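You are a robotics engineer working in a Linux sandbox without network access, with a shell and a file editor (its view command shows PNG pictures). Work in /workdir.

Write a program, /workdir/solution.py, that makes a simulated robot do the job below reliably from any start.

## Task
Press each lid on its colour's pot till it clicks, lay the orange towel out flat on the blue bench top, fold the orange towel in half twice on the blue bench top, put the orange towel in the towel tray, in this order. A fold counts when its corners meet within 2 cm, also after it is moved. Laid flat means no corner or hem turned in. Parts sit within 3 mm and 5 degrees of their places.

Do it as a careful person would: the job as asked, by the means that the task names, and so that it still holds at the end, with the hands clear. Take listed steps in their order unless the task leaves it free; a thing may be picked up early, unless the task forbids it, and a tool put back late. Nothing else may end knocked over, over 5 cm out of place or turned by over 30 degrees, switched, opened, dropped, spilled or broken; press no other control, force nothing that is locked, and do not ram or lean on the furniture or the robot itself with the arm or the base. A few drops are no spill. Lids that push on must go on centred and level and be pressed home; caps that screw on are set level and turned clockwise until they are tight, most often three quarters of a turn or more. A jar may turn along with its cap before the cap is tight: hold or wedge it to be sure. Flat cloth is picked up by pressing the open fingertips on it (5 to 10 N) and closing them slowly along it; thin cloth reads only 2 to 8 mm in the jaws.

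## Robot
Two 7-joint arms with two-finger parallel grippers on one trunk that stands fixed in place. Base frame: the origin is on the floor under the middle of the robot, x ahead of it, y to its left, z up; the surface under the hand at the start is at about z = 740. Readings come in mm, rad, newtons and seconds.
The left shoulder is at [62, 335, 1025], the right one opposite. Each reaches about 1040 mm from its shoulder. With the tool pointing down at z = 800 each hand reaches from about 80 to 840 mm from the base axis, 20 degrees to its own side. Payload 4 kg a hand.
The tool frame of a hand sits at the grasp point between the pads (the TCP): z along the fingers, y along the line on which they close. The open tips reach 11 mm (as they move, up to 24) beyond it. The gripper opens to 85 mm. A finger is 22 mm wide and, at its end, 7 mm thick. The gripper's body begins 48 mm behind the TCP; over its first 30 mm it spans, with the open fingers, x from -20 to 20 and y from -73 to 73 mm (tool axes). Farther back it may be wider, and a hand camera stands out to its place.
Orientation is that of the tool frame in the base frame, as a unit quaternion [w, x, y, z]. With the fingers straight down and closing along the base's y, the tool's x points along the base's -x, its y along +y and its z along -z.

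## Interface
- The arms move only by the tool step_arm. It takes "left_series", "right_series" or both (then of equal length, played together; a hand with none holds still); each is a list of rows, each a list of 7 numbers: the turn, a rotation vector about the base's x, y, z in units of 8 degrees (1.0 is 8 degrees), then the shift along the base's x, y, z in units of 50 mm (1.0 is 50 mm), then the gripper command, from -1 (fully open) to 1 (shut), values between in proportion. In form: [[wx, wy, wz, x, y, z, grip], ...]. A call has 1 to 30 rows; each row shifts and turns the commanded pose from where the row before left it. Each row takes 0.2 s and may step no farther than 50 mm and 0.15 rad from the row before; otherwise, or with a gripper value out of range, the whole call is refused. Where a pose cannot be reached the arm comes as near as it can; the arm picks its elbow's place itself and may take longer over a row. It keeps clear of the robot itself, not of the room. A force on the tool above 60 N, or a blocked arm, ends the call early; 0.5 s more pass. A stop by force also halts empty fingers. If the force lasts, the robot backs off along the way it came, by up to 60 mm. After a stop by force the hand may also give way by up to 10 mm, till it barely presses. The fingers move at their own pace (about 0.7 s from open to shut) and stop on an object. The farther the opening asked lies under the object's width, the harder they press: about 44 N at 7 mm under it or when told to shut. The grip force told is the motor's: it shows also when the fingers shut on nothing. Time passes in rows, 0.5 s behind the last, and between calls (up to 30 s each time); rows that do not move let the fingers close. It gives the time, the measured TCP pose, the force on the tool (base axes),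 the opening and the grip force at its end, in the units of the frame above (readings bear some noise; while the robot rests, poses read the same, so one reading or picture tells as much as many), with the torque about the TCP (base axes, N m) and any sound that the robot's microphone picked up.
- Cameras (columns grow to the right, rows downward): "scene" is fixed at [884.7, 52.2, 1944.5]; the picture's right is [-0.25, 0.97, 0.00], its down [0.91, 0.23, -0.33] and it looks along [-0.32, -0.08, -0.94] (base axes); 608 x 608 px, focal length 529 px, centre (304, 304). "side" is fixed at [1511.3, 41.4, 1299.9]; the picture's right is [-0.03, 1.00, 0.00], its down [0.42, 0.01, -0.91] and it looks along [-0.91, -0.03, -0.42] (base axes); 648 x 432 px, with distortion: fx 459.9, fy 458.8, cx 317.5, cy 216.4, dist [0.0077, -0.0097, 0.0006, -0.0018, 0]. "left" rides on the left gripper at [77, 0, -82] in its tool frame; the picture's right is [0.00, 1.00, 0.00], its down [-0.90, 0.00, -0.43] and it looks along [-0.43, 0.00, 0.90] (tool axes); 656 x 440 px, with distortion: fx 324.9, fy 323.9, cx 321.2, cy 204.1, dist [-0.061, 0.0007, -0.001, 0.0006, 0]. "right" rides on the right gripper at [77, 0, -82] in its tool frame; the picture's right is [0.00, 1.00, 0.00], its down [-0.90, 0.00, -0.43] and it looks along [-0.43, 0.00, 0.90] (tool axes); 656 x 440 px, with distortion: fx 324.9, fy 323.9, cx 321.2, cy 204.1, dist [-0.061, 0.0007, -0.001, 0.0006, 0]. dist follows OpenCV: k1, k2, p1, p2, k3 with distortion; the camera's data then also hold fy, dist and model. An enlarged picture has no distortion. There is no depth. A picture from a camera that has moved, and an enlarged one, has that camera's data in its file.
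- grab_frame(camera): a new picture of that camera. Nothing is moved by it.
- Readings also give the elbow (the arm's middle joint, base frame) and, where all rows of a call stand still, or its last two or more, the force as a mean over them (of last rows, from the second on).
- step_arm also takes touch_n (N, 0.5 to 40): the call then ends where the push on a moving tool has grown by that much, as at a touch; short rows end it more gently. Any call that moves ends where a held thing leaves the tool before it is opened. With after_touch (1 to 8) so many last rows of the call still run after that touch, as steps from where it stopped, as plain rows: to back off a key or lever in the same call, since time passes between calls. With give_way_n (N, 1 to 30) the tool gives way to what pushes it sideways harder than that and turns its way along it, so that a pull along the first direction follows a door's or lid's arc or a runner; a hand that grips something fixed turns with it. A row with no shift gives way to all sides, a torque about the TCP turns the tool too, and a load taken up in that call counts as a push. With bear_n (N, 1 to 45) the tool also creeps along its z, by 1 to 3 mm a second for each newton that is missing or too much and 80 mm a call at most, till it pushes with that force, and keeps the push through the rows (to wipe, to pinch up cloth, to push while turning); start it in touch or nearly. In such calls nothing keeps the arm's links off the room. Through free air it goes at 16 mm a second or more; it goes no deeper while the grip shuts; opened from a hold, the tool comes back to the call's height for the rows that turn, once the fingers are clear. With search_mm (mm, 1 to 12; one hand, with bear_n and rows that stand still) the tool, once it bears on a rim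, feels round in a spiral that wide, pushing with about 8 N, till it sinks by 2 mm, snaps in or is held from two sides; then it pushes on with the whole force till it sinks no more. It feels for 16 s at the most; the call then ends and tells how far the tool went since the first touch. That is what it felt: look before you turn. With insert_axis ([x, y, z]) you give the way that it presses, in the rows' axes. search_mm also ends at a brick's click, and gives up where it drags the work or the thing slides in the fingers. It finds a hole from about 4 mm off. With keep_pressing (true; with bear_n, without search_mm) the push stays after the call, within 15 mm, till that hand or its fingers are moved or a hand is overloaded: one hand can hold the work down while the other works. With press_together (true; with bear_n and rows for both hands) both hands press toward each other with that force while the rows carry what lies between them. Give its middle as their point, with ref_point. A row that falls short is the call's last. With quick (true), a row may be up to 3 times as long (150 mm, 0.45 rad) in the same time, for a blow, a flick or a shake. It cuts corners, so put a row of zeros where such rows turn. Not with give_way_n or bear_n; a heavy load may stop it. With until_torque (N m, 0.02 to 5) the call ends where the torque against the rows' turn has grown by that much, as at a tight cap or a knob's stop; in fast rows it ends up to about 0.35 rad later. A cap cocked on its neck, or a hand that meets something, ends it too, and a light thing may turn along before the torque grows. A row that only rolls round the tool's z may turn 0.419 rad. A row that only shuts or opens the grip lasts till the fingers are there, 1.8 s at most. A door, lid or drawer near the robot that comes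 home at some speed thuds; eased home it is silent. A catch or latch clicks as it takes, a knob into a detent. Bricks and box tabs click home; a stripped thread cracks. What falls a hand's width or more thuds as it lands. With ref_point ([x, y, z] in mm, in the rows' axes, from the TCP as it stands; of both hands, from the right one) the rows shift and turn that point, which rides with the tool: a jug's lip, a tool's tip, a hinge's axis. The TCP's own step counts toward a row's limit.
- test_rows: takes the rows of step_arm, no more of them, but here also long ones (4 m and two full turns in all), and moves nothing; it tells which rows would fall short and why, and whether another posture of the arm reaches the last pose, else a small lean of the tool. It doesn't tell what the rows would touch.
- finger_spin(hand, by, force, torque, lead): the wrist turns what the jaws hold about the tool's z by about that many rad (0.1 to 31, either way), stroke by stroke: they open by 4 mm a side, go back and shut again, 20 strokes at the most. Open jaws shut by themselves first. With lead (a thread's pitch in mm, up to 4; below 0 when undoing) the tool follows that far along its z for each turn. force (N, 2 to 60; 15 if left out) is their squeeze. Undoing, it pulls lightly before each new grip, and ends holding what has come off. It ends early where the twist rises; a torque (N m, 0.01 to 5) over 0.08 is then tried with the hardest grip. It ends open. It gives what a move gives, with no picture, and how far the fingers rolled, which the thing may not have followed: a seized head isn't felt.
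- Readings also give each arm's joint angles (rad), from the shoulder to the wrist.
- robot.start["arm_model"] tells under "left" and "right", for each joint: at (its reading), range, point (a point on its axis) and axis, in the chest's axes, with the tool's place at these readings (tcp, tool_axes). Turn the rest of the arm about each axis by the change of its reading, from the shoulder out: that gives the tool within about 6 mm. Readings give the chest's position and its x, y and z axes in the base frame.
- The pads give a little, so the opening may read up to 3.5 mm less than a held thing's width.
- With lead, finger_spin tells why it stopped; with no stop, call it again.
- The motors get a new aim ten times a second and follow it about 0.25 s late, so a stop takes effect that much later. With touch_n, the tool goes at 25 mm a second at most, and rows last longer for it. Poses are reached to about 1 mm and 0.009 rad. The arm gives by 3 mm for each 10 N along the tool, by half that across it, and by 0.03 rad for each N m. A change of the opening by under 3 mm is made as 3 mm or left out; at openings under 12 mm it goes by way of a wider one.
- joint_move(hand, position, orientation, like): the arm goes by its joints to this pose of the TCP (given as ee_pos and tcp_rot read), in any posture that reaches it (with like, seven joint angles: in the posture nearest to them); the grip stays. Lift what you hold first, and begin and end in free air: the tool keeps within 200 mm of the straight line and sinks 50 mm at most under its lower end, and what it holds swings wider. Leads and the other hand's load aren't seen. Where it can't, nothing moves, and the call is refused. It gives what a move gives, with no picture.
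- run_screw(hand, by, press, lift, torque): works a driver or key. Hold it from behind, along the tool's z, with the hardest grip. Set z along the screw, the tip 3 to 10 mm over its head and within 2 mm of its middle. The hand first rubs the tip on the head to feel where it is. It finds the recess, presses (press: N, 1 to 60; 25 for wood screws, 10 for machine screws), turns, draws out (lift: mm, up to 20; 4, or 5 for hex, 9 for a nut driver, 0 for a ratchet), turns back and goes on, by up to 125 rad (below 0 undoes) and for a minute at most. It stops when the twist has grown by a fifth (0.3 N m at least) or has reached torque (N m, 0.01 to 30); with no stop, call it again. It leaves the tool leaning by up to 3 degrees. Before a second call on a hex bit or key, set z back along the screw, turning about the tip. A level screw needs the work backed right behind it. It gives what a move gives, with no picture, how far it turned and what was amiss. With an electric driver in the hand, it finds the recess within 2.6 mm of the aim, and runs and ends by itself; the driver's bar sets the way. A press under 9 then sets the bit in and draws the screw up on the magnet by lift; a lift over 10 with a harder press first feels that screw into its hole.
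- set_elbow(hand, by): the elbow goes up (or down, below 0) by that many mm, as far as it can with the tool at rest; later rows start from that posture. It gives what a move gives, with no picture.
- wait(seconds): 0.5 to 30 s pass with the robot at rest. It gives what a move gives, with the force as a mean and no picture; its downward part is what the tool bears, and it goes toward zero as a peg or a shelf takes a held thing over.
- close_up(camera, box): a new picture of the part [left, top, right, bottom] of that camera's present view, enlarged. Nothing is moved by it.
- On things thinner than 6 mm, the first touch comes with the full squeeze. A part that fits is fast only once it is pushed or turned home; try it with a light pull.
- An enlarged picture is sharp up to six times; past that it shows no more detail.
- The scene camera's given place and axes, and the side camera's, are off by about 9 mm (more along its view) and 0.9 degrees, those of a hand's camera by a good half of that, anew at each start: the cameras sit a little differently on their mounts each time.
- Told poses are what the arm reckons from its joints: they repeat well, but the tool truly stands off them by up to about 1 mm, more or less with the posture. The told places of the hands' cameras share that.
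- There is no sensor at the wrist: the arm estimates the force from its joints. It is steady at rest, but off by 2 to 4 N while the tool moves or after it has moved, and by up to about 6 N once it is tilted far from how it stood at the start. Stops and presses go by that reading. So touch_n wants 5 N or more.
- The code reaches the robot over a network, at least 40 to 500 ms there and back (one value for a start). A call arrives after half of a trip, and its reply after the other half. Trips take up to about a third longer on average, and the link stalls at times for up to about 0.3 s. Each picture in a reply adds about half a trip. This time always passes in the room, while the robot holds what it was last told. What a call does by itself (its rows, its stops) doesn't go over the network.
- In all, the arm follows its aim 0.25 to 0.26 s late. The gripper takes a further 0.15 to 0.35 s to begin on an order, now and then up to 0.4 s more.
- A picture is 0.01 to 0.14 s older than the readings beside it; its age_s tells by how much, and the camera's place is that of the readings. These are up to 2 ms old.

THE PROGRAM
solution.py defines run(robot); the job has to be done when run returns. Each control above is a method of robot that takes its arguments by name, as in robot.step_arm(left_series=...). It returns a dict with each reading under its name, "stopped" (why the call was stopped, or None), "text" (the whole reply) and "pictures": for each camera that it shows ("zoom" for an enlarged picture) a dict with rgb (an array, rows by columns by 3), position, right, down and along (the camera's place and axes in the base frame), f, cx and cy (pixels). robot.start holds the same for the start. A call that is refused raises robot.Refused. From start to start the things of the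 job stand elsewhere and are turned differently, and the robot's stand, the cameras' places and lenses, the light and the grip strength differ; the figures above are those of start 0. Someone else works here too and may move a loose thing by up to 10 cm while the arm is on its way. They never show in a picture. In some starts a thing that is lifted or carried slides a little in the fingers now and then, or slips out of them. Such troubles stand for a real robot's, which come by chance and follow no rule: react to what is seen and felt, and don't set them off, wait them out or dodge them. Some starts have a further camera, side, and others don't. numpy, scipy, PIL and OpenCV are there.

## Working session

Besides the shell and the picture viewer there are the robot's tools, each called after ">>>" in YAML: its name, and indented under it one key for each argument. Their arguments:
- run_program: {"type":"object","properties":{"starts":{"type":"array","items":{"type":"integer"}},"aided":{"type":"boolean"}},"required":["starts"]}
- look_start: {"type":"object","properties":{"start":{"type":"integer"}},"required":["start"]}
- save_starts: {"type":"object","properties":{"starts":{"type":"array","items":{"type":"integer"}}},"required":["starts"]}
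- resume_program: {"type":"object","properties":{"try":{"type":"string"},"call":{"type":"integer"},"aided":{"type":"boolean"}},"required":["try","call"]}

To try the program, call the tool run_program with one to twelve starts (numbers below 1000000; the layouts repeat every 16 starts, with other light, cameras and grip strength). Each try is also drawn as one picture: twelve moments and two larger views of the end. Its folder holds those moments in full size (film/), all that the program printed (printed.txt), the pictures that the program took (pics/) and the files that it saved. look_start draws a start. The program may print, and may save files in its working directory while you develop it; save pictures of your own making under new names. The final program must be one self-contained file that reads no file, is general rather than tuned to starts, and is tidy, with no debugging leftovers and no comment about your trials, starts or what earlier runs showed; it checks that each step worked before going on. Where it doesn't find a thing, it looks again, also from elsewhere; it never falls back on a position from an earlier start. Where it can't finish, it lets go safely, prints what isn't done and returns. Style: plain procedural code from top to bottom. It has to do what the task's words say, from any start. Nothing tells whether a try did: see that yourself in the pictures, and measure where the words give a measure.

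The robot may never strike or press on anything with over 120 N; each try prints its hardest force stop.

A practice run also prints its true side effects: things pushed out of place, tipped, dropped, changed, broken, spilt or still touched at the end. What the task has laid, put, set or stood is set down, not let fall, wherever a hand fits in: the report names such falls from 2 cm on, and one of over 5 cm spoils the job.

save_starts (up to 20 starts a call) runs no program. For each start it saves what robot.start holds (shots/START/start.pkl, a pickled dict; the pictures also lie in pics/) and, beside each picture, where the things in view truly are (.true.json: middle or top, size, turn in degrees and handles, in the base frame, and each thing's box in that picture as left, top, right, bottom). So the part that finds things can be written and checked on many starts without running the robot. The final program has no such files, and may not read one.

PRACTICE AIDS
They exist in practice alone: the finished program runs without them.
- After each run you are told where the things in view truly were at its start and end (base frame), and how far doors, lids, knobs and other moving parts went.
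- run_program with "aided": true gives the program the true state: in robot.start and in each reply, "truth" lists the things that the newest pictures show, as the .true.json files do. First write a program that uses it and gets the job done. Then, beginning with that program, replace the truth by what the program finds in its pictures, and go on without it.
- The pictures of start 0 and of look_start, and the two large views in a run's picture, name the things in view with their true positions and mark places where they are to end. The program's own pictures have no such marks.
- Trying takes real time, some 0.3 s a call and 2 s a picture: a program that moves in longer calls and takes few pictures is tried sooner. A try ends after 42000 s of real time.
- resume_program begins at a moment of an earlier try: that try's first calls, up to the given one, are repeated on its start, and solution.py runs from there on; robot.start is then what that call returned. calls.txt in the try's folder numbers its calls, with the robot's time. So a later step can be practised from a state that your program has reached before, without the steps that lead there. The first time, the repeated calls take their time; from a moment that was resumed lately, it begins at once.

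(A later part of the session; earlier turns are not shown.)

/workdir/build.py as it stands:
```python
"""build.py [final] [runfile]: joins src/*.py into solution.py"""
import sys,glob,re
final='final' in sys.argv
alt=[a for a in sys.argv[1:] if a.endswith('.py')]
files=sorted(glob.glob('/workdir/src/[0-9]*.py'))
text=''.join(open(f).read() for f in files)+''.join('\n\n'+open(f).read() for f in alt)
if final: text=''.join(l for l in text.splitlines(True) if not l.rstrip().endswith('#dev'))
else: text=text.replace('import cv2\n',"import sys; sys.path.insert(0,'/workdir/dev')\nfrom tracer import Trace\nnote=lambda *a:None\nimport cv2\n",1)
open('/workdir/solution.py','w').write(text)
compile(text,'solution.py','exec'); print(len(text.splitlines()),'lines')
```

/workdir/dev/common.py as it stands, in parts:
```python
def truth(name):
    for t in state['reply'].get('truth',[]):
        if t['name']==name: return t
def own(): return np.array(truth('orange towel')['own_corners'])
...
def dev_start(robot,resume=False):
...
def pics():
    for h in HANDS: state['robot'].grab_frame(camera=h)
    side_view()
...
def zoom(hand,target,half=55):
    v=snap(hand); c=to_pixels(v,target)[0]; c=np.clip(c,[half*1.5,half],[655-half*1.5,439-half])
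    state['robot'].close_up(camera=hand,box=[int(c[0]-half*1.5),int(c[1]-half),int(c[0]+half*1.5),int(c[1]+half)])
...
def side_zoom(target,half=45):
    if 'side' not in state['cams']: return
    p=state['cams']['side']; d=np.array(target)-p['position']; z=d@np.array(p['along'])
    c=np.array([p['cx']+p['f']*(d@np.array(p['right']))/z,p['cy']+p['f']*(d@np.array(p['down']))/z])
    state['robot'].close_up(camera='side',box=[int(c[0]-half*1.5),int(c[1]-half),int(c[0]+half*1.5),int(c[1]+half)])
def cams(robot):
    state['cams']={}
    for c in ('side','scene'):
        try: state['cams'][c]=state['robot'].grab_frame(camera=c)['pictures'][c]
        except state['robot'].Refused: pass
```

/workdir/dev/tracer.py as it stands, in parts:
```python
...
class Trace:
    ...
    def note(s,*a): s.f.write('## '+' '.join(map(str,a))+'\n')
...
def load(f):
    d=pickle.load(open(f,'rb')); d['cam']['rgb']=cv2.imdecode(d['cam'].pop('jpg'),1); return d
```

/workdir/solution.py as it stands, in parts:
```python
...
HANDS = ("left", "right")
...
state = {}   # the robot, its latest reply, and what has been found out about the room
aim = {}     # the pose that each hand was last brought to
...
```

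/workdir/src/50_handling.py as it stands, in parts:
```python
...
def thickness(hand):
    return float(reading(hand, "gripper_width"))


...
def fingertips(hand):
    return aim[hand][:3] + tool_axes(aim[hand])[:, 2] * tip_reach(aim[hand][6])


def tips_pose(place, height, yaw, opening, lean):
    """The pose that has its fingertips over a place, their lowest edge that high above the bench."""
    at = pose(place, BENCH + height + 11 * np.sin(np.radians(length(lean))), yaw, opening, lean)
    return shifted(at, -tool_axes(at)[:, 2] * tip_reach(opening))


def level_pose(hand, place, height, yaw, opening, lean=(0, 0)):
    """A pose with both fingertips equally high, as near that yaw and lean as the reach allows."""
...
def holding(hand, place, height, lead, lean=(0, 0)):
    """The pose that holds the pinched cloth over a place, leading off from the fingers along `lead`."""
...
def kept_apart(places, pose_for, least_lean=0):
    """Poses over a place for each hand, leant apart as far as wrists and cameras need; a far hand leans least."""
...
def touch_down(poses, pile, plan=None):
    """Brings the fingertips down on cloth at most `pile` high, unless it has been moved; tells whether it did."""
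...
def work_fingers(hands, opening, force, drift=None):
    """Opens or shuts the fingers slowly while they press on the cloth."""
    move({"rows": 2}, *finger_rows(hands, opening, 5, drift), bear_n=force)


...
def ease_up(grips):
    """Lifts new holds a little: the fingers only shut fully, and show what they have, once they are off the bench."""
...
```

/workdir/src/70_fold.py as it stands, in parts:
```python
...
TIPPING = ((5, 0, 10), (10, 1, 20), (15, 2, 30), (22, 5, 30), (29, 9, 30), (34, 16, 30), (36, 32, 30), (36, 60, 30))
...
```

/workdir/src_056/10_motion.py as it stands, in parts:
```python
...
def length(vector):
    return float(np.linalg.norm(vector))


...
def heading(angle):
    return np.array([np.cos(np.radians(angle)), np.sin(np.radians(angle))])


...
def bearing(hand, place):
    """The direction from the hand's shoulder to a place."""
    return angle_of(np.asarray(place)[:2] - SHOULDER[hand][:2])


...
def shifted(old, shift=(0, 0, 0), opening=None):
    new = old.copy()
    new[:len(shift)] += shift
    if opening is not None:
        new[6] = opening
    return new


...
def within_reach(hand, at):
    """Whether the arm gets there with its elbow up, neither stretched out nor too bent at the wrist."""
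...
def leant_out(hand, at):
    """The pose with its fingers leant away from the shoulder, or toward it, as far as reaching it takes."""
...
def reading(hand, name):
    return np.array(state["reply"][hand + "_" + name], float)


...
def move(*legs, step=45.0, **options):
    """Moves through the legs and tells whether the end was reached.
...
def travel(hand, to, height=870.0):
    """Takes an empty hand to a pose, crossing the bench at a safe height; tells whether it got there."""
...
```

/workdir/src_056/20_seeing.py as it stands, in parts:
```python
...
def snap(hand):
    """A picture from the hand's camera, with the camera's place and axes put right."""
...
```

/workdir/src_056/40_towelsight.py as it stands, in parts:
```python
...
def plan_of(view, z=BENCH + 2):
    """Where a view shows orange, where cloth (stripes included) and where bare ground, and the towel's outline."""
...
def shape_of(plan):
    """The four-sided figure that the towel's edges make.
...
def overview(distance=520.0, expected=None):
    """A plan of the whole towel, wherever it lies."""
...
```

```bash
cd /workdir; for f in dev/exp1[0-9].py; do echo "=== $f"; head -c 1500 $f; echo; done
```

```text
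=== dev/exp10.py
OPENING, OFFSET = 55, 0
def close_on(hands,opening,force=9):
    rows=[]
    for k,width in enumerate([*np.arange(opening-5,8,-5),0],1):
        rows.append({h:shifted(aim[h],tool_axes(aim[h])[:,2]*(tip_reach(opening)-tip_reach(width))+[0.05*k,0,0],width) for h in hands})
    move({'rows':2},*rows,bear_n=force)
def run(robot):
    dev_start(robot,True)
    plan=overview(430,own()[:,:2].mean(0)-[50,50]); shape=shape_of(plan)
    line=left_of(shape["along"])*np.sign(left_of(shape["along"])[0])
    grips=grips_along(shape["centre"]+OFFSET*left_of(line),line,FOLDED_ONCE[1])
    touch_down(pressing_poses(grips,OPENING),10); rel('down')
    close_on(HANDS,OPENING); rel('closed')
    for hand,(place,closing,lead) in grips.items(): state["twist"][hand]=angle_of(lead)-aim[hand][5]
    for up in(3,3,3,8):
        move({h:shifted(aim[h],[0,0,up]) for h in HANDS}); rel(f'up {up}')
    pics()
    mid,span,ln=held_line()
    move(both_holding(mid,165,span,ln),step=25); rel('hanging'); pics()

=== dev/exp11.py
OFFSET = -3
def run(robot):
    dev_start(robot,True)
    centre,along=np.array([519.7,17.0]),heading(-50.2)
    line=left_of(along)
    grips=grips_along(centre+OFFSET*left_of(line),line,FOLDED_ONCE[1])
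    move({h:shifted(at,[0,0,130]) for h,at in pressing_poses(grips,68).items()})
    ok=pinch(grips,10,None,68,thinnest=2.85,thickest=12); rel('eased'); pics()
    if not ok: return
    lay_folded(np.array([centre[0], state["middle"] + 80]), heading(90), FOLDED_DROP, 0, 2.85)
    rel('released'); pics()
    plan=overview(400, np.array([centre[0], state["middle"] + 35])); shape=shape_of(plan)
    outward = left_of(shape["along"])
    grips = grips_along(shape["centre"] + (shape["sizes"][1] / 2 - 8) * outward, shape["along"], FOLDED_TWICE[0])
    ok=pinch(grips, 24, None, thinnest=3.4, drift={hand: -17 * outward for hand in HANDS}); rel('eased'); pics()
    if not ok: return
    lay_in_tray(); rel('released'); pics()
    shape_of(overview(400, state["tray"][0]))

=== dev/exp12.py
OPENING, OFFSET, FORCE = 40, -2, 9
def run(robot):
    dev_start(robot,True)
    centre,along=np.array([519.7,17.0]),heading(-50.2)
    line=left_of(along)
    grips=grips_along(centre+OFFSET*left_of(line),line,FOLDED_ONCE[1])
    poses=pressing_poses(grips,OPENING)
    move({h:shifted(poses[h],[0,0,130]) for h in HANDS},{h:shifted(poses[h],[0,0,14]) for h in HANDS})
    move(poses,step=5,touch_n=6); rel('down')
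    work_fingers(HANDS,0,FORCE,{}); rel('closed')
    for up in (3,2,2,5):
        move({h:shifted(aim[h],[0,0,up]) for h in HANDS},step=2); rel(f'up {up}')
    pics()
    for hand,(place,closing,lead) in grips.items(): state["twist"][hand]=angle_of(lead)-aim[hand][5]
    mid,span,ln=held_line()
    move(both_holding(mid,175,span,ln),step=25); rel('hanging'); pics()

=== dev/exp13.py
OPENING, OFFSET, FORCE = 68, -3, 9
def run(robot):
    dev_start(robot,True)
    centre,along=np.array([519.7,17.0]),heading(-50.2)
    line=left_of(along)
    grips=grips_along(centre+OFFSET*left_of(line),line,FOLDED_ONCE[1])
    poses=pressing_poses(grips,OPENING)
    R=lambda t:rel(t,centre,angle_of(line))
    move({h:shifted(poses[h],[0,0,130]) for h in HANDS},{'right':shifted(poses['right'],[0,0,14]),'left':shifted(poses['left'],[*(45*line),50])})
    move({'right':poses['right']},step=5,touch_n=6); R('down')
    work_fingers(['right'],0,FORCE,{}); R('closed')
    move({'right':shifted(aim['right'],[0,0,12])},{'rows':1},step=4); R('eased'); pics()
    for up in (15,15):
        move({'right':shifted(aim['right'],[0,0,up])},step=8); R('up'); pics()
    move({'left':shifted(poses['left'],[0,0,45])},{'left':shifted(poses['left'],[0,0,14])},step=25)
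    move({'left':poses['left']},step=5,touch_n=6); R('down'); pics()
    work_fingers(['left'],0,FORCE,{}); R('closed')
    move({'left':shifted(aim['left'],[0,0,12])},{'rows':1},step=4); R('eased'); pics()
    for hand,(place,closing,lead) in grips.items(): state["twist"][hand]=angle_of(lead)-aim[hand][5]
    mid,span,ln=held_line()
    move(both_holding(mid,165,span,ln),step=25); rel('hanging')

=== dev/exp14.py
OFFSET = 4
def run(robot):
    dev_start(robot,True)
    centre,along=np.array([519.7,17.0]),heading(-50.2)
    line=left_of(along)
    grips=grips_along(centre+OFFSET*left_of(line),line,FOLDED_ONCE[1])
    poses=pressing_poses(grips,40)
    move({h:shifted(poses[h],[0,0,130]) for h in HANDS},{h:shifted(poses[h],[0,0,14]) for h in HANDS})
    move(poses,step=5,touch_n=6); rel('down')
    work_fingers(HANDS,0,9,{}); rel('closed')
    move({h:shifted(aim[h],[0,0,15]) for h in HANDS},step=2.5); rel('up')
    set_opening(HANDS,44); rel('opened'); pics()
    move(pressing_poses(grips,44),step=5,touch_n=6); rel('down')
    work_fingers(HANDS,0,7,{}); rel('closed')
    move({h:shifted(aim[h],[0,0,12]) for h in HANDS},step=3); rel('up'); pics()
    for hand,(place,closing,lead) in grips.items(): state["twist"][hand]=angle_of(lead)-aim[hand][5]
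    span=held_line()[1]; end=np.array([centre[0], state["middle"] + 90]); d=heading(90)
    path=laying_path(end,d,125); path[-1]=(end,8)
    hoist(path[0][0],150,span,0); rel('hanging')
    carry(both_holding(*path[0], span, 0), {"rows": 3}, step=20)
    carry(*[both_holding(*station, span, 0) for station in path[1:]], step=20); rel('laid')
    held={h:aim[h] for h in HANDS}
    move(*[{h:shifted(held[h],[0,way,rise],op) for h in HANDS} for way,rise,op in((3,0,10),(6,1,20),(8,2,30),(8,10,30),(8,30,30),(8,55,30))]); rel('released'); pics()
    plan=overview(400, np.array([centre[0], state["middle"] + 35])); shape=shape_of(plan)
    outward = le
=== dev/exp15.py
TH,OUT,PUSH,DRIFT=20,8,16,6
def run(robot):
    dev_start(robot,True); state['near']=321.; state['middle']=-86.5
    plan=plan_of(snap('left')); shape=shape_of(plan); o0=own()
    line=left_of(shape['along'])*np.sign(left_of(shape['along'])[0])
    pts=evenly_spaced(plan['outline']); d=pts-shape['centre']; hem=pts[(np.abs(d@left_of(line))<22)&(d@line<0)].mean(0)
    note('hem',hem,o0.tolist()); T=np.append(hem+10*line,BENCH+8)
    travel('left',slant_pose('left',T,300,45,-12))
    zoom('left',T,40)
    at=tips_pose(hem+line*(11*np.cos(np.radians(TH))-OUT),-2,pinch_yaw('right',hem,left_of(line),line),40,TH*line)
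    touch_down({'right':at},6); moved('down',o0); zoom('left',T,40)
    move({'rows':2},{'right':shifted(aim['right'],PUSH*line)},step=4,bear_n=6); moved('pushed',o0); zoom('left',T,40)
    work_fingers(['right'],0,7,{'right':DRIFT*line}); moved('shut',o0); zoom('left',T,40)
    ease_up({'right':(hem,left_of(line),line)}); moved('eased',o0); zoom('left',T+[0,0,10],40)
    move({'right':shifted(aim['right'],[0,0,40])},step=10); moved('lifted',o0); zoom('left',T+[0,0,30],60)

=== dev/exp16.py
def hem_point(plan,near,line,half=12):
    pts=evenly_spaced(plan['outline']); d=pts-near
    return pts[(np.abs(d@left_of(line))<half)&(np.abs(d@line)<40)].mean(0)
def edge_pose(hem,line,inside,th,op=40):
    return tips_pose(hem+line*(11*np.cos(np.radians(th))+inside),-2,pinch_yaw('right',hem,left_of(line),line),op,th*line)
def finish(o0,hem,line):
    moved('shut',o0); ease_up({'right':(hem,left_of(line),line)}); moved('eased',o0); zoom('right',fingertips('right'),70)
    move({'right':shifted(aim['right'],[0,0,40])},step=10); moved('lifted',o0)
def relook(hem,line,o0):
    move({'right':shifted(aim['right'],[0,0,45])},step=15); moved('off',o0)
    new=hem_point(plan_of(snap('right'),BENCH+1),hem,line); note('hem now',new); zoom('right',np.append(new,BENCH),70); return new
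def run(robot):
    import os; V=int(os.getcwd().split('/')[-1][:3])
    dev_start(robot,True); state['near']=321.; state['middle']=-86.5
    o0=own(); line=heading(0); hem=np.array([360.,-88.5]); R=['right']
    move({'left':shifted(aim['left'],[0,250,0])})
    if V==40:
        touch_down({'right':edge_pose(hem,line,6,20)},6)
        move({'rows':2},{'right':shifted(aim['right'],26*line)},step=4,bear_n=6); moved('pushed',o0)
        hem=relook(hem,line,o0); at=edge_pose(hem,line,2,20)
        move({'right':shifted(at,[0,0,20])},{'right':shifted(at,[0,0,10])},step=20); move({'right':at},step=5,touch_n=6); moved('down',o0)
        work_fingers(R,0,8); finish(o0,hem,line)
    if V==41:
        touch_down(
=== dev/exp17.py
def edge_pose(hem,line,inside,th,op=40):
    return tips_pose(hem+line*(11*np.cos(np.radians(th))+inside),-2,pinch_yaw('right',hem,left_of(line),line),op,th*line)
VAR={42:(20,2,0,8),43:(20,9,0,8),44:(12,2,0,8),45:(28,5,5,8)}
def run(robot):
    import os; th,inside,dy,force=VAR[int(os.getcwd().split('/')[-1][:3])]
    dev_start(robot,True); state['near']=321.; state['middle']=-86.5
    o0=own(); line=heading(0); hem=np.array([360.,-88.5+dy]); R=['right']; note('VAR',th,inside,dy,force)
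    move({'left':shifted(aim['left'],[0,250,0])})
    touch_down({'right':edge_pose(hem,line,inside,th)},6); moved('down',o0)
    work_fingers(R,0,force); moved('shut',o0)
    ease_up({'right':(hem,left_of(line),line)}); moved('eased',o0)

=== dev/exp18.py
def side_zoom(target,half=45):
    if 'side' not in state['cams']: return
    p=state['cams']['side']; d=np.array(target)-p['position']; z=d@np.array(p['along'])
    c=np.array([p['cx']+p['f']*(d@np.array(p['right']))/z,p['cy']+p['f']*(d@np.array(p['down']))/z])
    state['robot'].close_up(camera='side',box=[int(c[0]-half*1.5),int(c[1]-half),int(c[0]+half*1.5),int(c[1]+half)])
def cams(robot):
    state['cams']={}
    for c in ('side','scene'):
        try: state['cams'][c]=state['robot'].grab_frame(camera=c)['pictures'][c]
        except state['robot'].Refused: pass
_report=report
def report(tag):
    _report(tag); o=own().mean(0); side_zoom([560,o[1]-60,790])
    if tag in('laid','released'): state['robot'].grab_frame(camera='right')
def run(robot):
    dev_start(robot,True); state['near']=321.; state['middle']=-86.5; cams(robot)
    plan=plan_of(snap('left'))
    try:
        plan=fold_again(plan); note('STAGE fold2'); put_in_tray(plan); note('STAGE tray')
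    except Lost: note('LOST')

=== dev/exp19.py
def log(tag,sgn):
    o=own(); f=fingertips('right'); idx=[3,0,1,2] if sgn<0 else [2,1,0,3]
    note('LOG',tag,'h',round(f[2]-740),'y',round(f[1]),'trail',[round(-sgn*(o[i][1]-f[1])) for i in idx],'z',[round(o[i][2]-740) for i in idx],'x',[round(o[i][0]) for i in idx],'most',round(max(length(p-q) for p in o for q in o)))
def go(tag,span,sgn,stations,step=20):
    for y,h in stations:
        carry(both_holding(np.array([465.,y]),h,span,0),step=step); log(tag,sgn)
def run(robot):
    dev_start(robot,True); state['near']=321.; state['middle']=-86.5
    o0=own(); line=heading(0); hem=np.array([359.4,-88.])
    pinch(grips_from_hem(hem,line,3),10); moved('eased',o0); span=held_line()[1]
    hoist(np.array([465.,130.]),150,span,0); log('hang',-1)
    go('V1',span,-1,[(130,132),(85,120),(39,107),(-11,87),(-56,28),(-96,20),(-180,20),(-220,7)])
    state['robot'].grab_frame(camera='right')
    carry(both_holding(np.array([465.,-200]),150,span,0),step=30); log('hang',1)
    go('V4',span,1,[(-200,132),(-109,107),(-59,87),(-14,28),(26,20)])
    carry(both_holding(np.array([465.,60]),152,span,0),both_holding(np.array([465.,150]),150,span,0),{'rows':3},step=30); log('hang',-1)
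    go('V2',span,-1,[(20,116),(-60,100),(-130,60),(-200,20)])
    carry(both_holding(np.array([465.,-160]),152,span,0),both_holding(np.array([465.,120]),150,span,0),{'rows':3},step=36); log('hang',-1)
    carry(both_holding(np.array([465.,30]),122,span,0),both_holding(np.array([465.,-50]),60,span,0),both_holding(np.
```

```bash
cd /workdir; cat dev/layouts.py; python3 dev/layouts.py 2>&1 | head -20; python3 - <<'E'
import pickle
s=pickle.load(open('shots/0/start.pkl','rb'))
for h in ('left','right'):
    m=s['arm_model'][h]
    print(h, [j['range'] for j in (m['joints'] if 'joints' in m else m)] if not isinstance(m,dict) or 'joints' in m else m)
E
cat dev/zs.py dev/tracer.py
```

```text
import json,glob,numpy as np,cv2
ims=[]
for n in range(16):
    T={}
    for f in sorted(glob.glob(f'/workdir/shots/{n}/pics/*.true.json')):
        T.update({t['name']:t for t in json.load(open(f))['things']})
    b=T['blue bench top']['top']; t=T['tray']; near=b[0]-350
    print(n,'near',near,'by',b[1],'tray',t['top'][:2],t['yaw']+90,'towel',T['orange towel']['centre'][:2], 'rdist',round(np.hypot(t['top'][0]-62,t['top'][1]+335)))
    im=np.full((280,380,3),255,np.uint8); P=lambda x,y:(int(190-y/4),int(275-x/4))
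    cv2.rectangle(im,P(near,b[1]-690),P(near+700,b[1]+690),(200,150,100),1)
    cv2.rectangle(im,P(near+38,b[1]-330),P(near+342,b[1]-270),(0,100,150),-1)
    a=np.radians(t['yaw']); u=np.array([np.cos(a),np.sin(a)]); v=np.array([-u[1],u[0]])
    cv2.polylines(im,[np.array([P(*(np.array(t['top'][:2])+i*120*u+j*150*v)) for i,j in((1,1),(1,-1),(-1,-1),(-1,1))])],True,0,2)
    for s in(1,-1): cv2.circle(im,P(62,335*s),5,0,-1); cv2.circle(im,P(62,335*s),178,(180,180,180),1)
    cv2.circle(im,P(*T['orange towel']['centre'][:2]),25,(0,120,255),-1); cv2.putText(im,str(n),(5,20),0,.6,0,2); ims.append(im)
cv2.imwrite('v/a.png',np.vstack([np.hstack(ims[i:i+4]) for i in range(0,16,4)]))
0 near 330.0 by -100.0 tray [636.0, 304.0] -7.0 towel [563.0, -28.0] rdist 859
1 near 330.0 by 50.0 tray [537.0, 434.0] -19.0 towel [543.0, 25.0] rdist 904
2 near 330.0 by 50.0 tray [600.0, 435.0] 12.0 towel [607.0, 52.0] rdist 939
3 near 230.0 by 50.0 tray [439.0, 381.0] 11.0 towel [548.0, 20.0] rdist 809
4 near 280.0 by 0.0 tray [594.0, 427.0] -20.0 towel [583.0, -15.0] rdist 929
5 near 280.0 by -50.0 tray [523.0, 333.0] 20.0 towel [502.0, -14.0] rdist 812
6 near 280.0 by 0.0 tray [552.0, 352.0] 11.0 towel [578.0, -1.0] rdist 844
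7 near 330.0 by 0.0 tray [626.0, 357.0] -12.0 towel [576.0, 68.0] rdist 893
8 near 230.0 by -100.0 tray [529.0, 254.0] 24.0 towel [520.0, -45.0] rdist 752
9 near 330.0 by -100.0 tray [592.0, 329.0] -5.0 towel [623.0, -16.0] rdist 850
10 near 380.0 by -50.0 tray [673.0, 253.0] 0.0 towel [585.0, -89.0] rdist 848
11 near 280.0 by -50.0 tray [454.0, 350.0] 5.0 towel [526.0, 40.0] rdist 789
12 near 380.0 by -50.0 tray [666.0, 261.0] -5.0 towel [624.0, -56.0] rdist 849
13 near 380.0 by -150.0 tray [572.0, 151.0] 4.0 towel [627.0, -103.0] rdist 704
14 near 280.0 by -100.0 tray [574.0, 279.0] -13.0 towel [525.0, -91.0] rdist 799
15 near 330.0 by -50.0 tray [598.0, 358.0] 27.0 towel [552.0, -63.0] rdist 876
left {'at': [0.41783, 0.64647, -0.28205, 0.85102, 0.16947, 1.6619, 2.51223], 'range': [[-3.05433, 3.05433], [-2.19911, 2.19911], [-3.05433, 3.05433], [0.03491, 2.53073], [-3.05433, 3.05433], [-2.04204, 2.04204], [-3.05433, 3.05433]], 'point': [[60.0, 330.0, -128.4], [62.2, 334.9, 0.0], [180.6, 289.3, 167.9], [292.6, 232.9, 336.9], [456.6, 105.6, 357.0], [541.8, 43.4, 366.6], [541.7, 43.3, 199.2]], 'axis': [[0.0, 0.0, -1.0], [0.4058, 0.914, 0.0], [0.5506, -0.2444, 0.7982], [0.5928, 0.7877, -0.1677], [0.8049, -0.5864, 0.0911], [0.5888, 0.8083, 0.0003], [0.0002, 0.0002, -1.0]], 'slides': [False, False, False, False, False, False, False], 'tcp': [541.8, 43.3, 57.1], 'tool_axes': [[-1.0, 0.0002, -0.0002], [0.0002, 1.0, 0.0002], [0.0002, 0.0002, -1.0]]}
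right {'at': [0.48241, 0.46024, 1.1308, 1.36048, -0.41364, 1.57149, -2.53719], 'range': [[-3.05433, 3.05433], [-2.19911, 2.19911], [-3.05433, 3.05433], [0.03491, 2.53073], [-3.05433, 3.05433], [-2.04204, 2.04204], [-3.05433, 3.05433]], 'point': [[60.0, -330.0, -128.4], [62.5, -334.8, 0.0], [148.2, -297.1, 188.5], [234.3, -248.9, 374.4], [409.2, -362.4, 372.3], [496.5, -422.4, 372.5], [496.8, -422.4, 205.0]], 'axis': [[0.0, 0.0, 1.0], [-0.4639, 0.8859, 0.0], [-0.3935, -0.2061, -0.896], [0.5205, 0.7534, -0.4019], [-0.8232, 0.5677, -0.002], [0.5677, 0.8232, 0.0002], [-0.0012, 0.0006, 1.0]], 'slides': [False, False, False, False, False, False, False], 'tcp': [497.0, -422.5, 63.0], 'tool_axes': [[-1.0, -0.0007, -0.0012], [-0.0007, 1.0, -0.0006], [0.0012, -0.0006, -1.0]]}
"""zs.py RUN pattern cols width: sheet of a try's pictures"""
import sys,glob,cv2,numpy as np
fs=sorted(glob.glob(f'/workdir/runs/{sys.argv[1]}/pics/*{sys.argv[2]}*.png')); cols=int(sys.argv[3]); W=int(sys.argv[4])
if len(sys.argv)>5: fs=eval('fs['+sys.argv[5]+']')
ims=[]
for f in fs:
    im=cv2.imread(f); H=int(W*0.67); im=cv2.resize(im,(W,H),interpolation=cv2.INTER_AREA); cv2.putText(im,f.split('/')[-1],(4,16),0,.5,(0,255,255),2); ims.append(im)
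while len(ims)%cols: ims.append(ims[0]*0)
cv2.imwrite('/workdir/v/a.png',np.vstack([np.hstack(ims[i:i+cols]) for i in range(0,len(ims),cols)])); print(len(fs))
"""Development wrapper: writes each call, its reply and the truth to trace.txt; keeps pictures with their state."""
import numpy as np, time, pickle, sys, builtins, cv2
class Trace:
    def __init__(s,robot):
        s.r=robot; s.start=robot.start; s.Refused=robot.Refused; s.f=open('trace.txt','w',buffering=1); s.n=0; s.t0=time.time(); s.state=robot.start
    def note(s,*a): s.f.write('## '+' '.join(map(str,a))+'\n')
    def __getattr__(s,name):
        def call(**kw):
            try: r=getattr(s.r,name)(**kw)
            except s.Refused as e:
                s.f.write(f'REFUSED {name} {e}\n'); raise
            s.n+=1
            opts={k:(len(v) if k.endswith('series') else v) for k,v in kw.items() if k not in('like','orientation')}
            fr=sys._getframe(1); who=[]
            while fr and fr.f_code.co_name!='run' and len(who)<4: who.append(fr.f_code.co_name); fr=fr.f_back
            line=f"{s.n} {name[:4]} {'<'.join(w for w in who if w not in('move','<genexpr>'))} {' '.join(f'{k[:5]}={v}' for k,v in opts.items())}"
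            if 'time' in r:
                s.state=r
                line+=f" t={r['time']} real={time.time()-s.t0:.0f}"
                for h in('left','right'):
                    if h+'_series' in kw or kw.get('hand')==h: line+=f"\n     {h[0]} {r[h+'_ee_pos']} F={r[h+'_ft_force']} w={r[h+'_gripper_width']} g={r[h+'_grasp_force']} q={np.round(r[h+'_joint angles'],1).tolist()}"
                ex=[l for l in r['text'].split('\n') if not l.startswith(('time','left_','right_','chest')) and 'joints allow' not in l and not l.startswith('stops so far')]
                if ex: line+='\n     !! '+' | '.join(ex)
                for t in r.get('truth',[]):
                    if t['name']=='orange towel':
                        x=f"\n     towel {np.round(t['own_corners']).astype(int).tolist()} open={t['lies_open']} top={t['top_z']}"
                        if x!=getattr(s,'__dict__').get('lt'): line+=x; s.lt=x
                    elif 'lid' in t['name']:
                        x=(t['centre'],t['tilt'])
                        if x!=s.__dict__.get(t['name']): line+=f"\n     {t['name']} {x}"; s.__dict__[t['name']]=x
            elif name=='test_rows': line+=' '+r['text']
            for c,p in r['pictures'].items():
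                q={k:v for k,v in p.items() if k!='rgb'}; q['jpg']=cv2.imencode('.png',p['rgb'])[1]
                pickle.dump(dict(mount=dict(sys._getframe(1).f_globals.get('mount',{})),cam=q,camera=kw.get('camera'),who=who,truth=r.get('truth'),state={k:v for k,v in s.state.items() if k not in('pictures','text')}),open(f'shot_{s.n:03d}.pkl','wb'))
            s.f.write(line+'\n')
            return r
        return call
def load(f):
    d=pickle.load(open(f,'rb')); d['cam']['rgb']=cv2.imdecode(d['cam'].pop('jpg'),1); return d
```

```bash
cd /workdir; cat > dev/exp26.py <<'E'
def lg(tag):
    o=own(); f=fingertips('right')
    note('LG',tag,'tips',np.round(f-[0,0,740]).astype(int).tolist(),'c0,c3,c2,c1',[np.round(o[i]-[0,0,740]).astype(int).tolist() for i in (0,3,2,1)],'most',round(max(length(p-q) for p in o for q in o)),'top',truth('orange towel')['top_z'],[(thickness(h),float(reading(h,'grasp_force'))) for h in HANDS])
def edge_pinch(edge,inward,depth,op=46):
    pin=edge+depth*inward
    def at(w):
        lean=min(8,np.degrees(np.arctan(2.5/(w+7))))
        return tips_pose(pin-w/2*inward,-2-11*np.sin(np.radians(lean)),180,w,lean*inward)
    touch_down({'right':at(op)},8); lg('down')
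    dz=aim['right'][2]-at(op)[2]
    move({'rows':2},*[{'right':shifted(at(w),[0,0,dz])} for w in np.linspace(op,0,10)[1:]],bear_n=8); lg('shut')
    ease_up({'right':(pin,inward,heading(0))}); lg('eased')
def run(robot):
    dev_start(robot,True); state['near']=321.; state['middle']=-86.5; cams(robot)
    plan=plan_of(snap('left')); shape=shape_of(plan); lg('start')
    inward=heading(90); line=heading(0)
    C=np.array([362.,-236.]); K=np.array([568.,-234.]); far=60.
    kp=K+20*inward-10*line
    lp=level_pose('left',kp,-2,255,44); note('left pose',np.round(lp))
    travel('left',shifted(lp,[0,0,110]))
    edge_pinch(C+14*line,inward,33)
    zoom('right',fingertips('right'),70); side_zoom([*C,750],30)
    move({'left':shifted(lp,[0,0,45])},{'left':shifted(lp,[0,0,20])},step=25); move({'left':lp},step=5,touch_n=6)
    work_fingers(['left'],0,7); ease_up({'left':(kp,line,-line)}); lg('left eased'); zoom('left',fingertips('left'),70)
    r0,l0=fingertips('right')[:2],fingertips('left')[:2]
    r1,l1=np.array([r0[0],far-26]),np.array([l0[0],far-20])
    def leg(t):
        h=14+min(t,1-t,0.42)*2*100-(8*t if t>0.9 else 0)
        places={'right':r0+t*(r1-r0),'left':l0+t*(l1-l0)}
        leads={'right':line,'left':heading(180-165*np.clip((t-0.1)/0.8,0,1))}
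        state['twist']['left']=TW
        def pf(hand,lean):
            if hand=='right': return holding(hand,places[hand],h,line,lean)
            yaw=y0-165*np.clip((t-0.1)/0.8,0,1)
            for tilt in range(0,60,2):
                at=tips_pose(places[hand],h,yaw,0,lean+tilt*heading(bearing(hand,places[hand])))
                if within_reach(hand,at): break
            return at
        return kept_apart(places,pf)
    TW=state['twist']['left']; y0=aim['left'][5]
    for part in ((.1,.2,.3),(.42,.5),(.58,.7,.8),(.9,1)):
        ok=move(*[leg(t) for t in part],step=20); lg(f'flip {part[-1]} {ok}'); side_zoom([470,-80,790],60)
    pics()
    outs={'right':inward,'left':line}
    move(*[{h:leant_out(h,shifted(aim[h],[*(way*outs[h]),rise],op)) for h in HANDS} for way,rise,op in TIPPING]); lg('released'); pics()
    shape_of(overview(380,np.array([465.,-10]))); lg('end')
E
python3 build.py dev/common.py dev/exp26.py
```

```text
1702 lines
```

>>> resume_program:
  try: "038_start105"
  call: 248
  aided: true

```text
start 105: the program ran to its end; ended at 479 s after 39 calls; force stops 0; side effects: none; picture: runs/062_start105/film.png
truly, at the start (base frame, mm): red pot lid middle [569.0, -550.0, 746.0], turned 15.0 degrees; yellow pot lid middle [754.0, -382.0, 746.0], turned 174.0 degrees; green pot lid middle [707.0, -514.0, 746.0], turned -136.0 degrees; purple pot lid middle [472.0, -515.0, 746.0], turned 153.0 degrees; orange towel middle [623.0, -16.0, 758.0], its own corners [[634.0, -37.0, 741.0], [691.0, -107.0, 758.0], [699.0, -28.0, 741.0], [551.0, 97.0, 741.0]], 29% lying open; blue bench top top [680.0, -100.0, 740.0], turned -90.0 degrees; tray top [592.0, 329.0, 744.0], turned -95.0 degrees
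truly, at the end (base frame, mm): red pot lid middle [406.0, -400.0, 783.0], turned 26.0 degrees; yellow pot lid middle [482.0, -400.0, 783.0], turned 169.0 degrees; green pot lid middle [558.0, -400.0, 783.0], turned -128.0 degrees; purple pot lid middle [634.0, -400.0, 783.0], turned 171.0 degrees; orange towel middle [502.0, 13.0, 746.0], its own corners [[406.0, 71.0, 769.0], [398.0, 77.0, 741.0], [398.0, 81.0, 743.0], [426.0, 87.0, 757.0]], 24% lying open; blue bench top top [680.0, -100.0, 740.0], turned -90.0 degrees; tray top [592.0, 329.0, 744.0], turned -95.0 degrees; towel tray middle [592.0, 329.0, 757.0], turned -95.0 degrees
```

```bash
cd /workdir; grep -E "## |!!" runs/062_start105/trace.txt | cut -c1-260; cat runs/062_start105/printed.txt; python3 dev/zs.py 062_start105 "" 4 480
```

```text
## shape [464. -88.] -90 [292.1 208. ] [3.4 0.2] [1.5 0.2 3.  6.5] 1.3
## LG start tips [391, -556, 249] c0,c3,c2,c1 [[364, -238, 1], [362, -230, 3], [361, 62, 3], [362, 56, 1]] most 300 top 752.0 [(85.3, 0.1), (85.0, 0.1)]
## left pose [ 559. -210.  762.   -3.  -12.  255.   44.]
     !! stopped in row 3 (right hand): the force on the tool changed by as much as was asked; the commanded pose now lies on the row's line, as far along as the tool got
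## LG down tips [376, -227, 1] c0,c3,c2,c1 [[364, -237, 1], [363, -230, 3], [361, 62, 3], [362, 56, 1]] most 299 top 752.0 [(44.3, 0.2), (46.1, 0.0)]
## LG shut tips [377, -203, 1] c0,c3,c2,c1 [[367, -205, 1], [365, -205, 6], [361, 60, 3], [362, 56, 1]] most 265 top 758.0 [(44.3, 0.0), (4.7, 31.9)]
## pinched right [ 376. -203.] w 4.7 g 32.1 lean 8 twist -180
## LG eased tips [376, -203, 11] c0,c3,c2,c1 [[365, -204, 11], [364, -205, 16], [361, 60, 3], [362, 56, 1]] most 265 top 768.0 [(44.3, 0.1), (4.7, 32.1)]
## slack [('left', 3.2, 3.7)]
## pinched left [ 558. -214.] w 2.5 g 22.7 lean 12 twist -75
## LG left eased tips [376, -203, 11] c0,c3,c2,c1 [[368, -204, 11], [367, -205, 16], [376, 55, 3], [377, 50, 1]] most 260 top 768.0 [(2.5, 22.7), (4.7, 31.9)]
## LG flip 0.3 True tips [380, -131, 77] c0,c3,c2,c1 [[369, -132, 75], [367, -132, 79], [376, 54, 3], [377, 50, 1]] most 201 top 835.0 [(2.5, 22.6), (4.3, 31.6)]
## LG flip 0.5 True tips [381, -84, 101] c0,c3,c2,c1 [[371, -85, 98], [368, -85, 103], [376, 52, 3], [377, 48, 1]] most 170 top 859.0 [(2.9, 23.9), (4.7, 31.7)]
## LG flip 0.8 True tips [387, -12, 58] c0,c3,c2,c1 [[376, -13, 55], [374, -13, 60], [376, 52, 3], [377, 48, 1]] most 86 top 816.0 [(2.9, 23.4), (4.7, 31.9)]
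## LG flip 1 True tips [370, 33, 9] c0,c3,c2,c1 [[371, 31, 6], [360, 32, 11], [380, 74, 4], [381, 70, 1]] most 47 top 767.0 [(3.6, 25.9), (4.0, 31.6)]
## LG released tips [355, 68, 64] c0,c3,c2,c1 [[406, 71, 29], [426, 87, 17], [398, 81, 3], [398, 77, 1]] most 34 top 769.0 [(29.5, 0.1), (29.9, 0.1)]
## REPORT overview hems 30 32 sides 28 4 diag 29 34 top 769.0 open 0.24 [[406, 71, 29], [398, 77, 1], [398, 81, 3], [426, 87, 17]]
## shape [502.   6.] -2 [213.6 138.7] [18.8 22.1] [2.  6.4 4.6 5.4] 3.0
## LG end tips [392, -554, 250] c0,c3,c2,c1 [[406, 71, 29], [426, 87, 17], [398, 81, 3], [398, 77, 1]] most 34 top 769.0 [(85.3, 0.0), (85.3, 0.0)]
18
```

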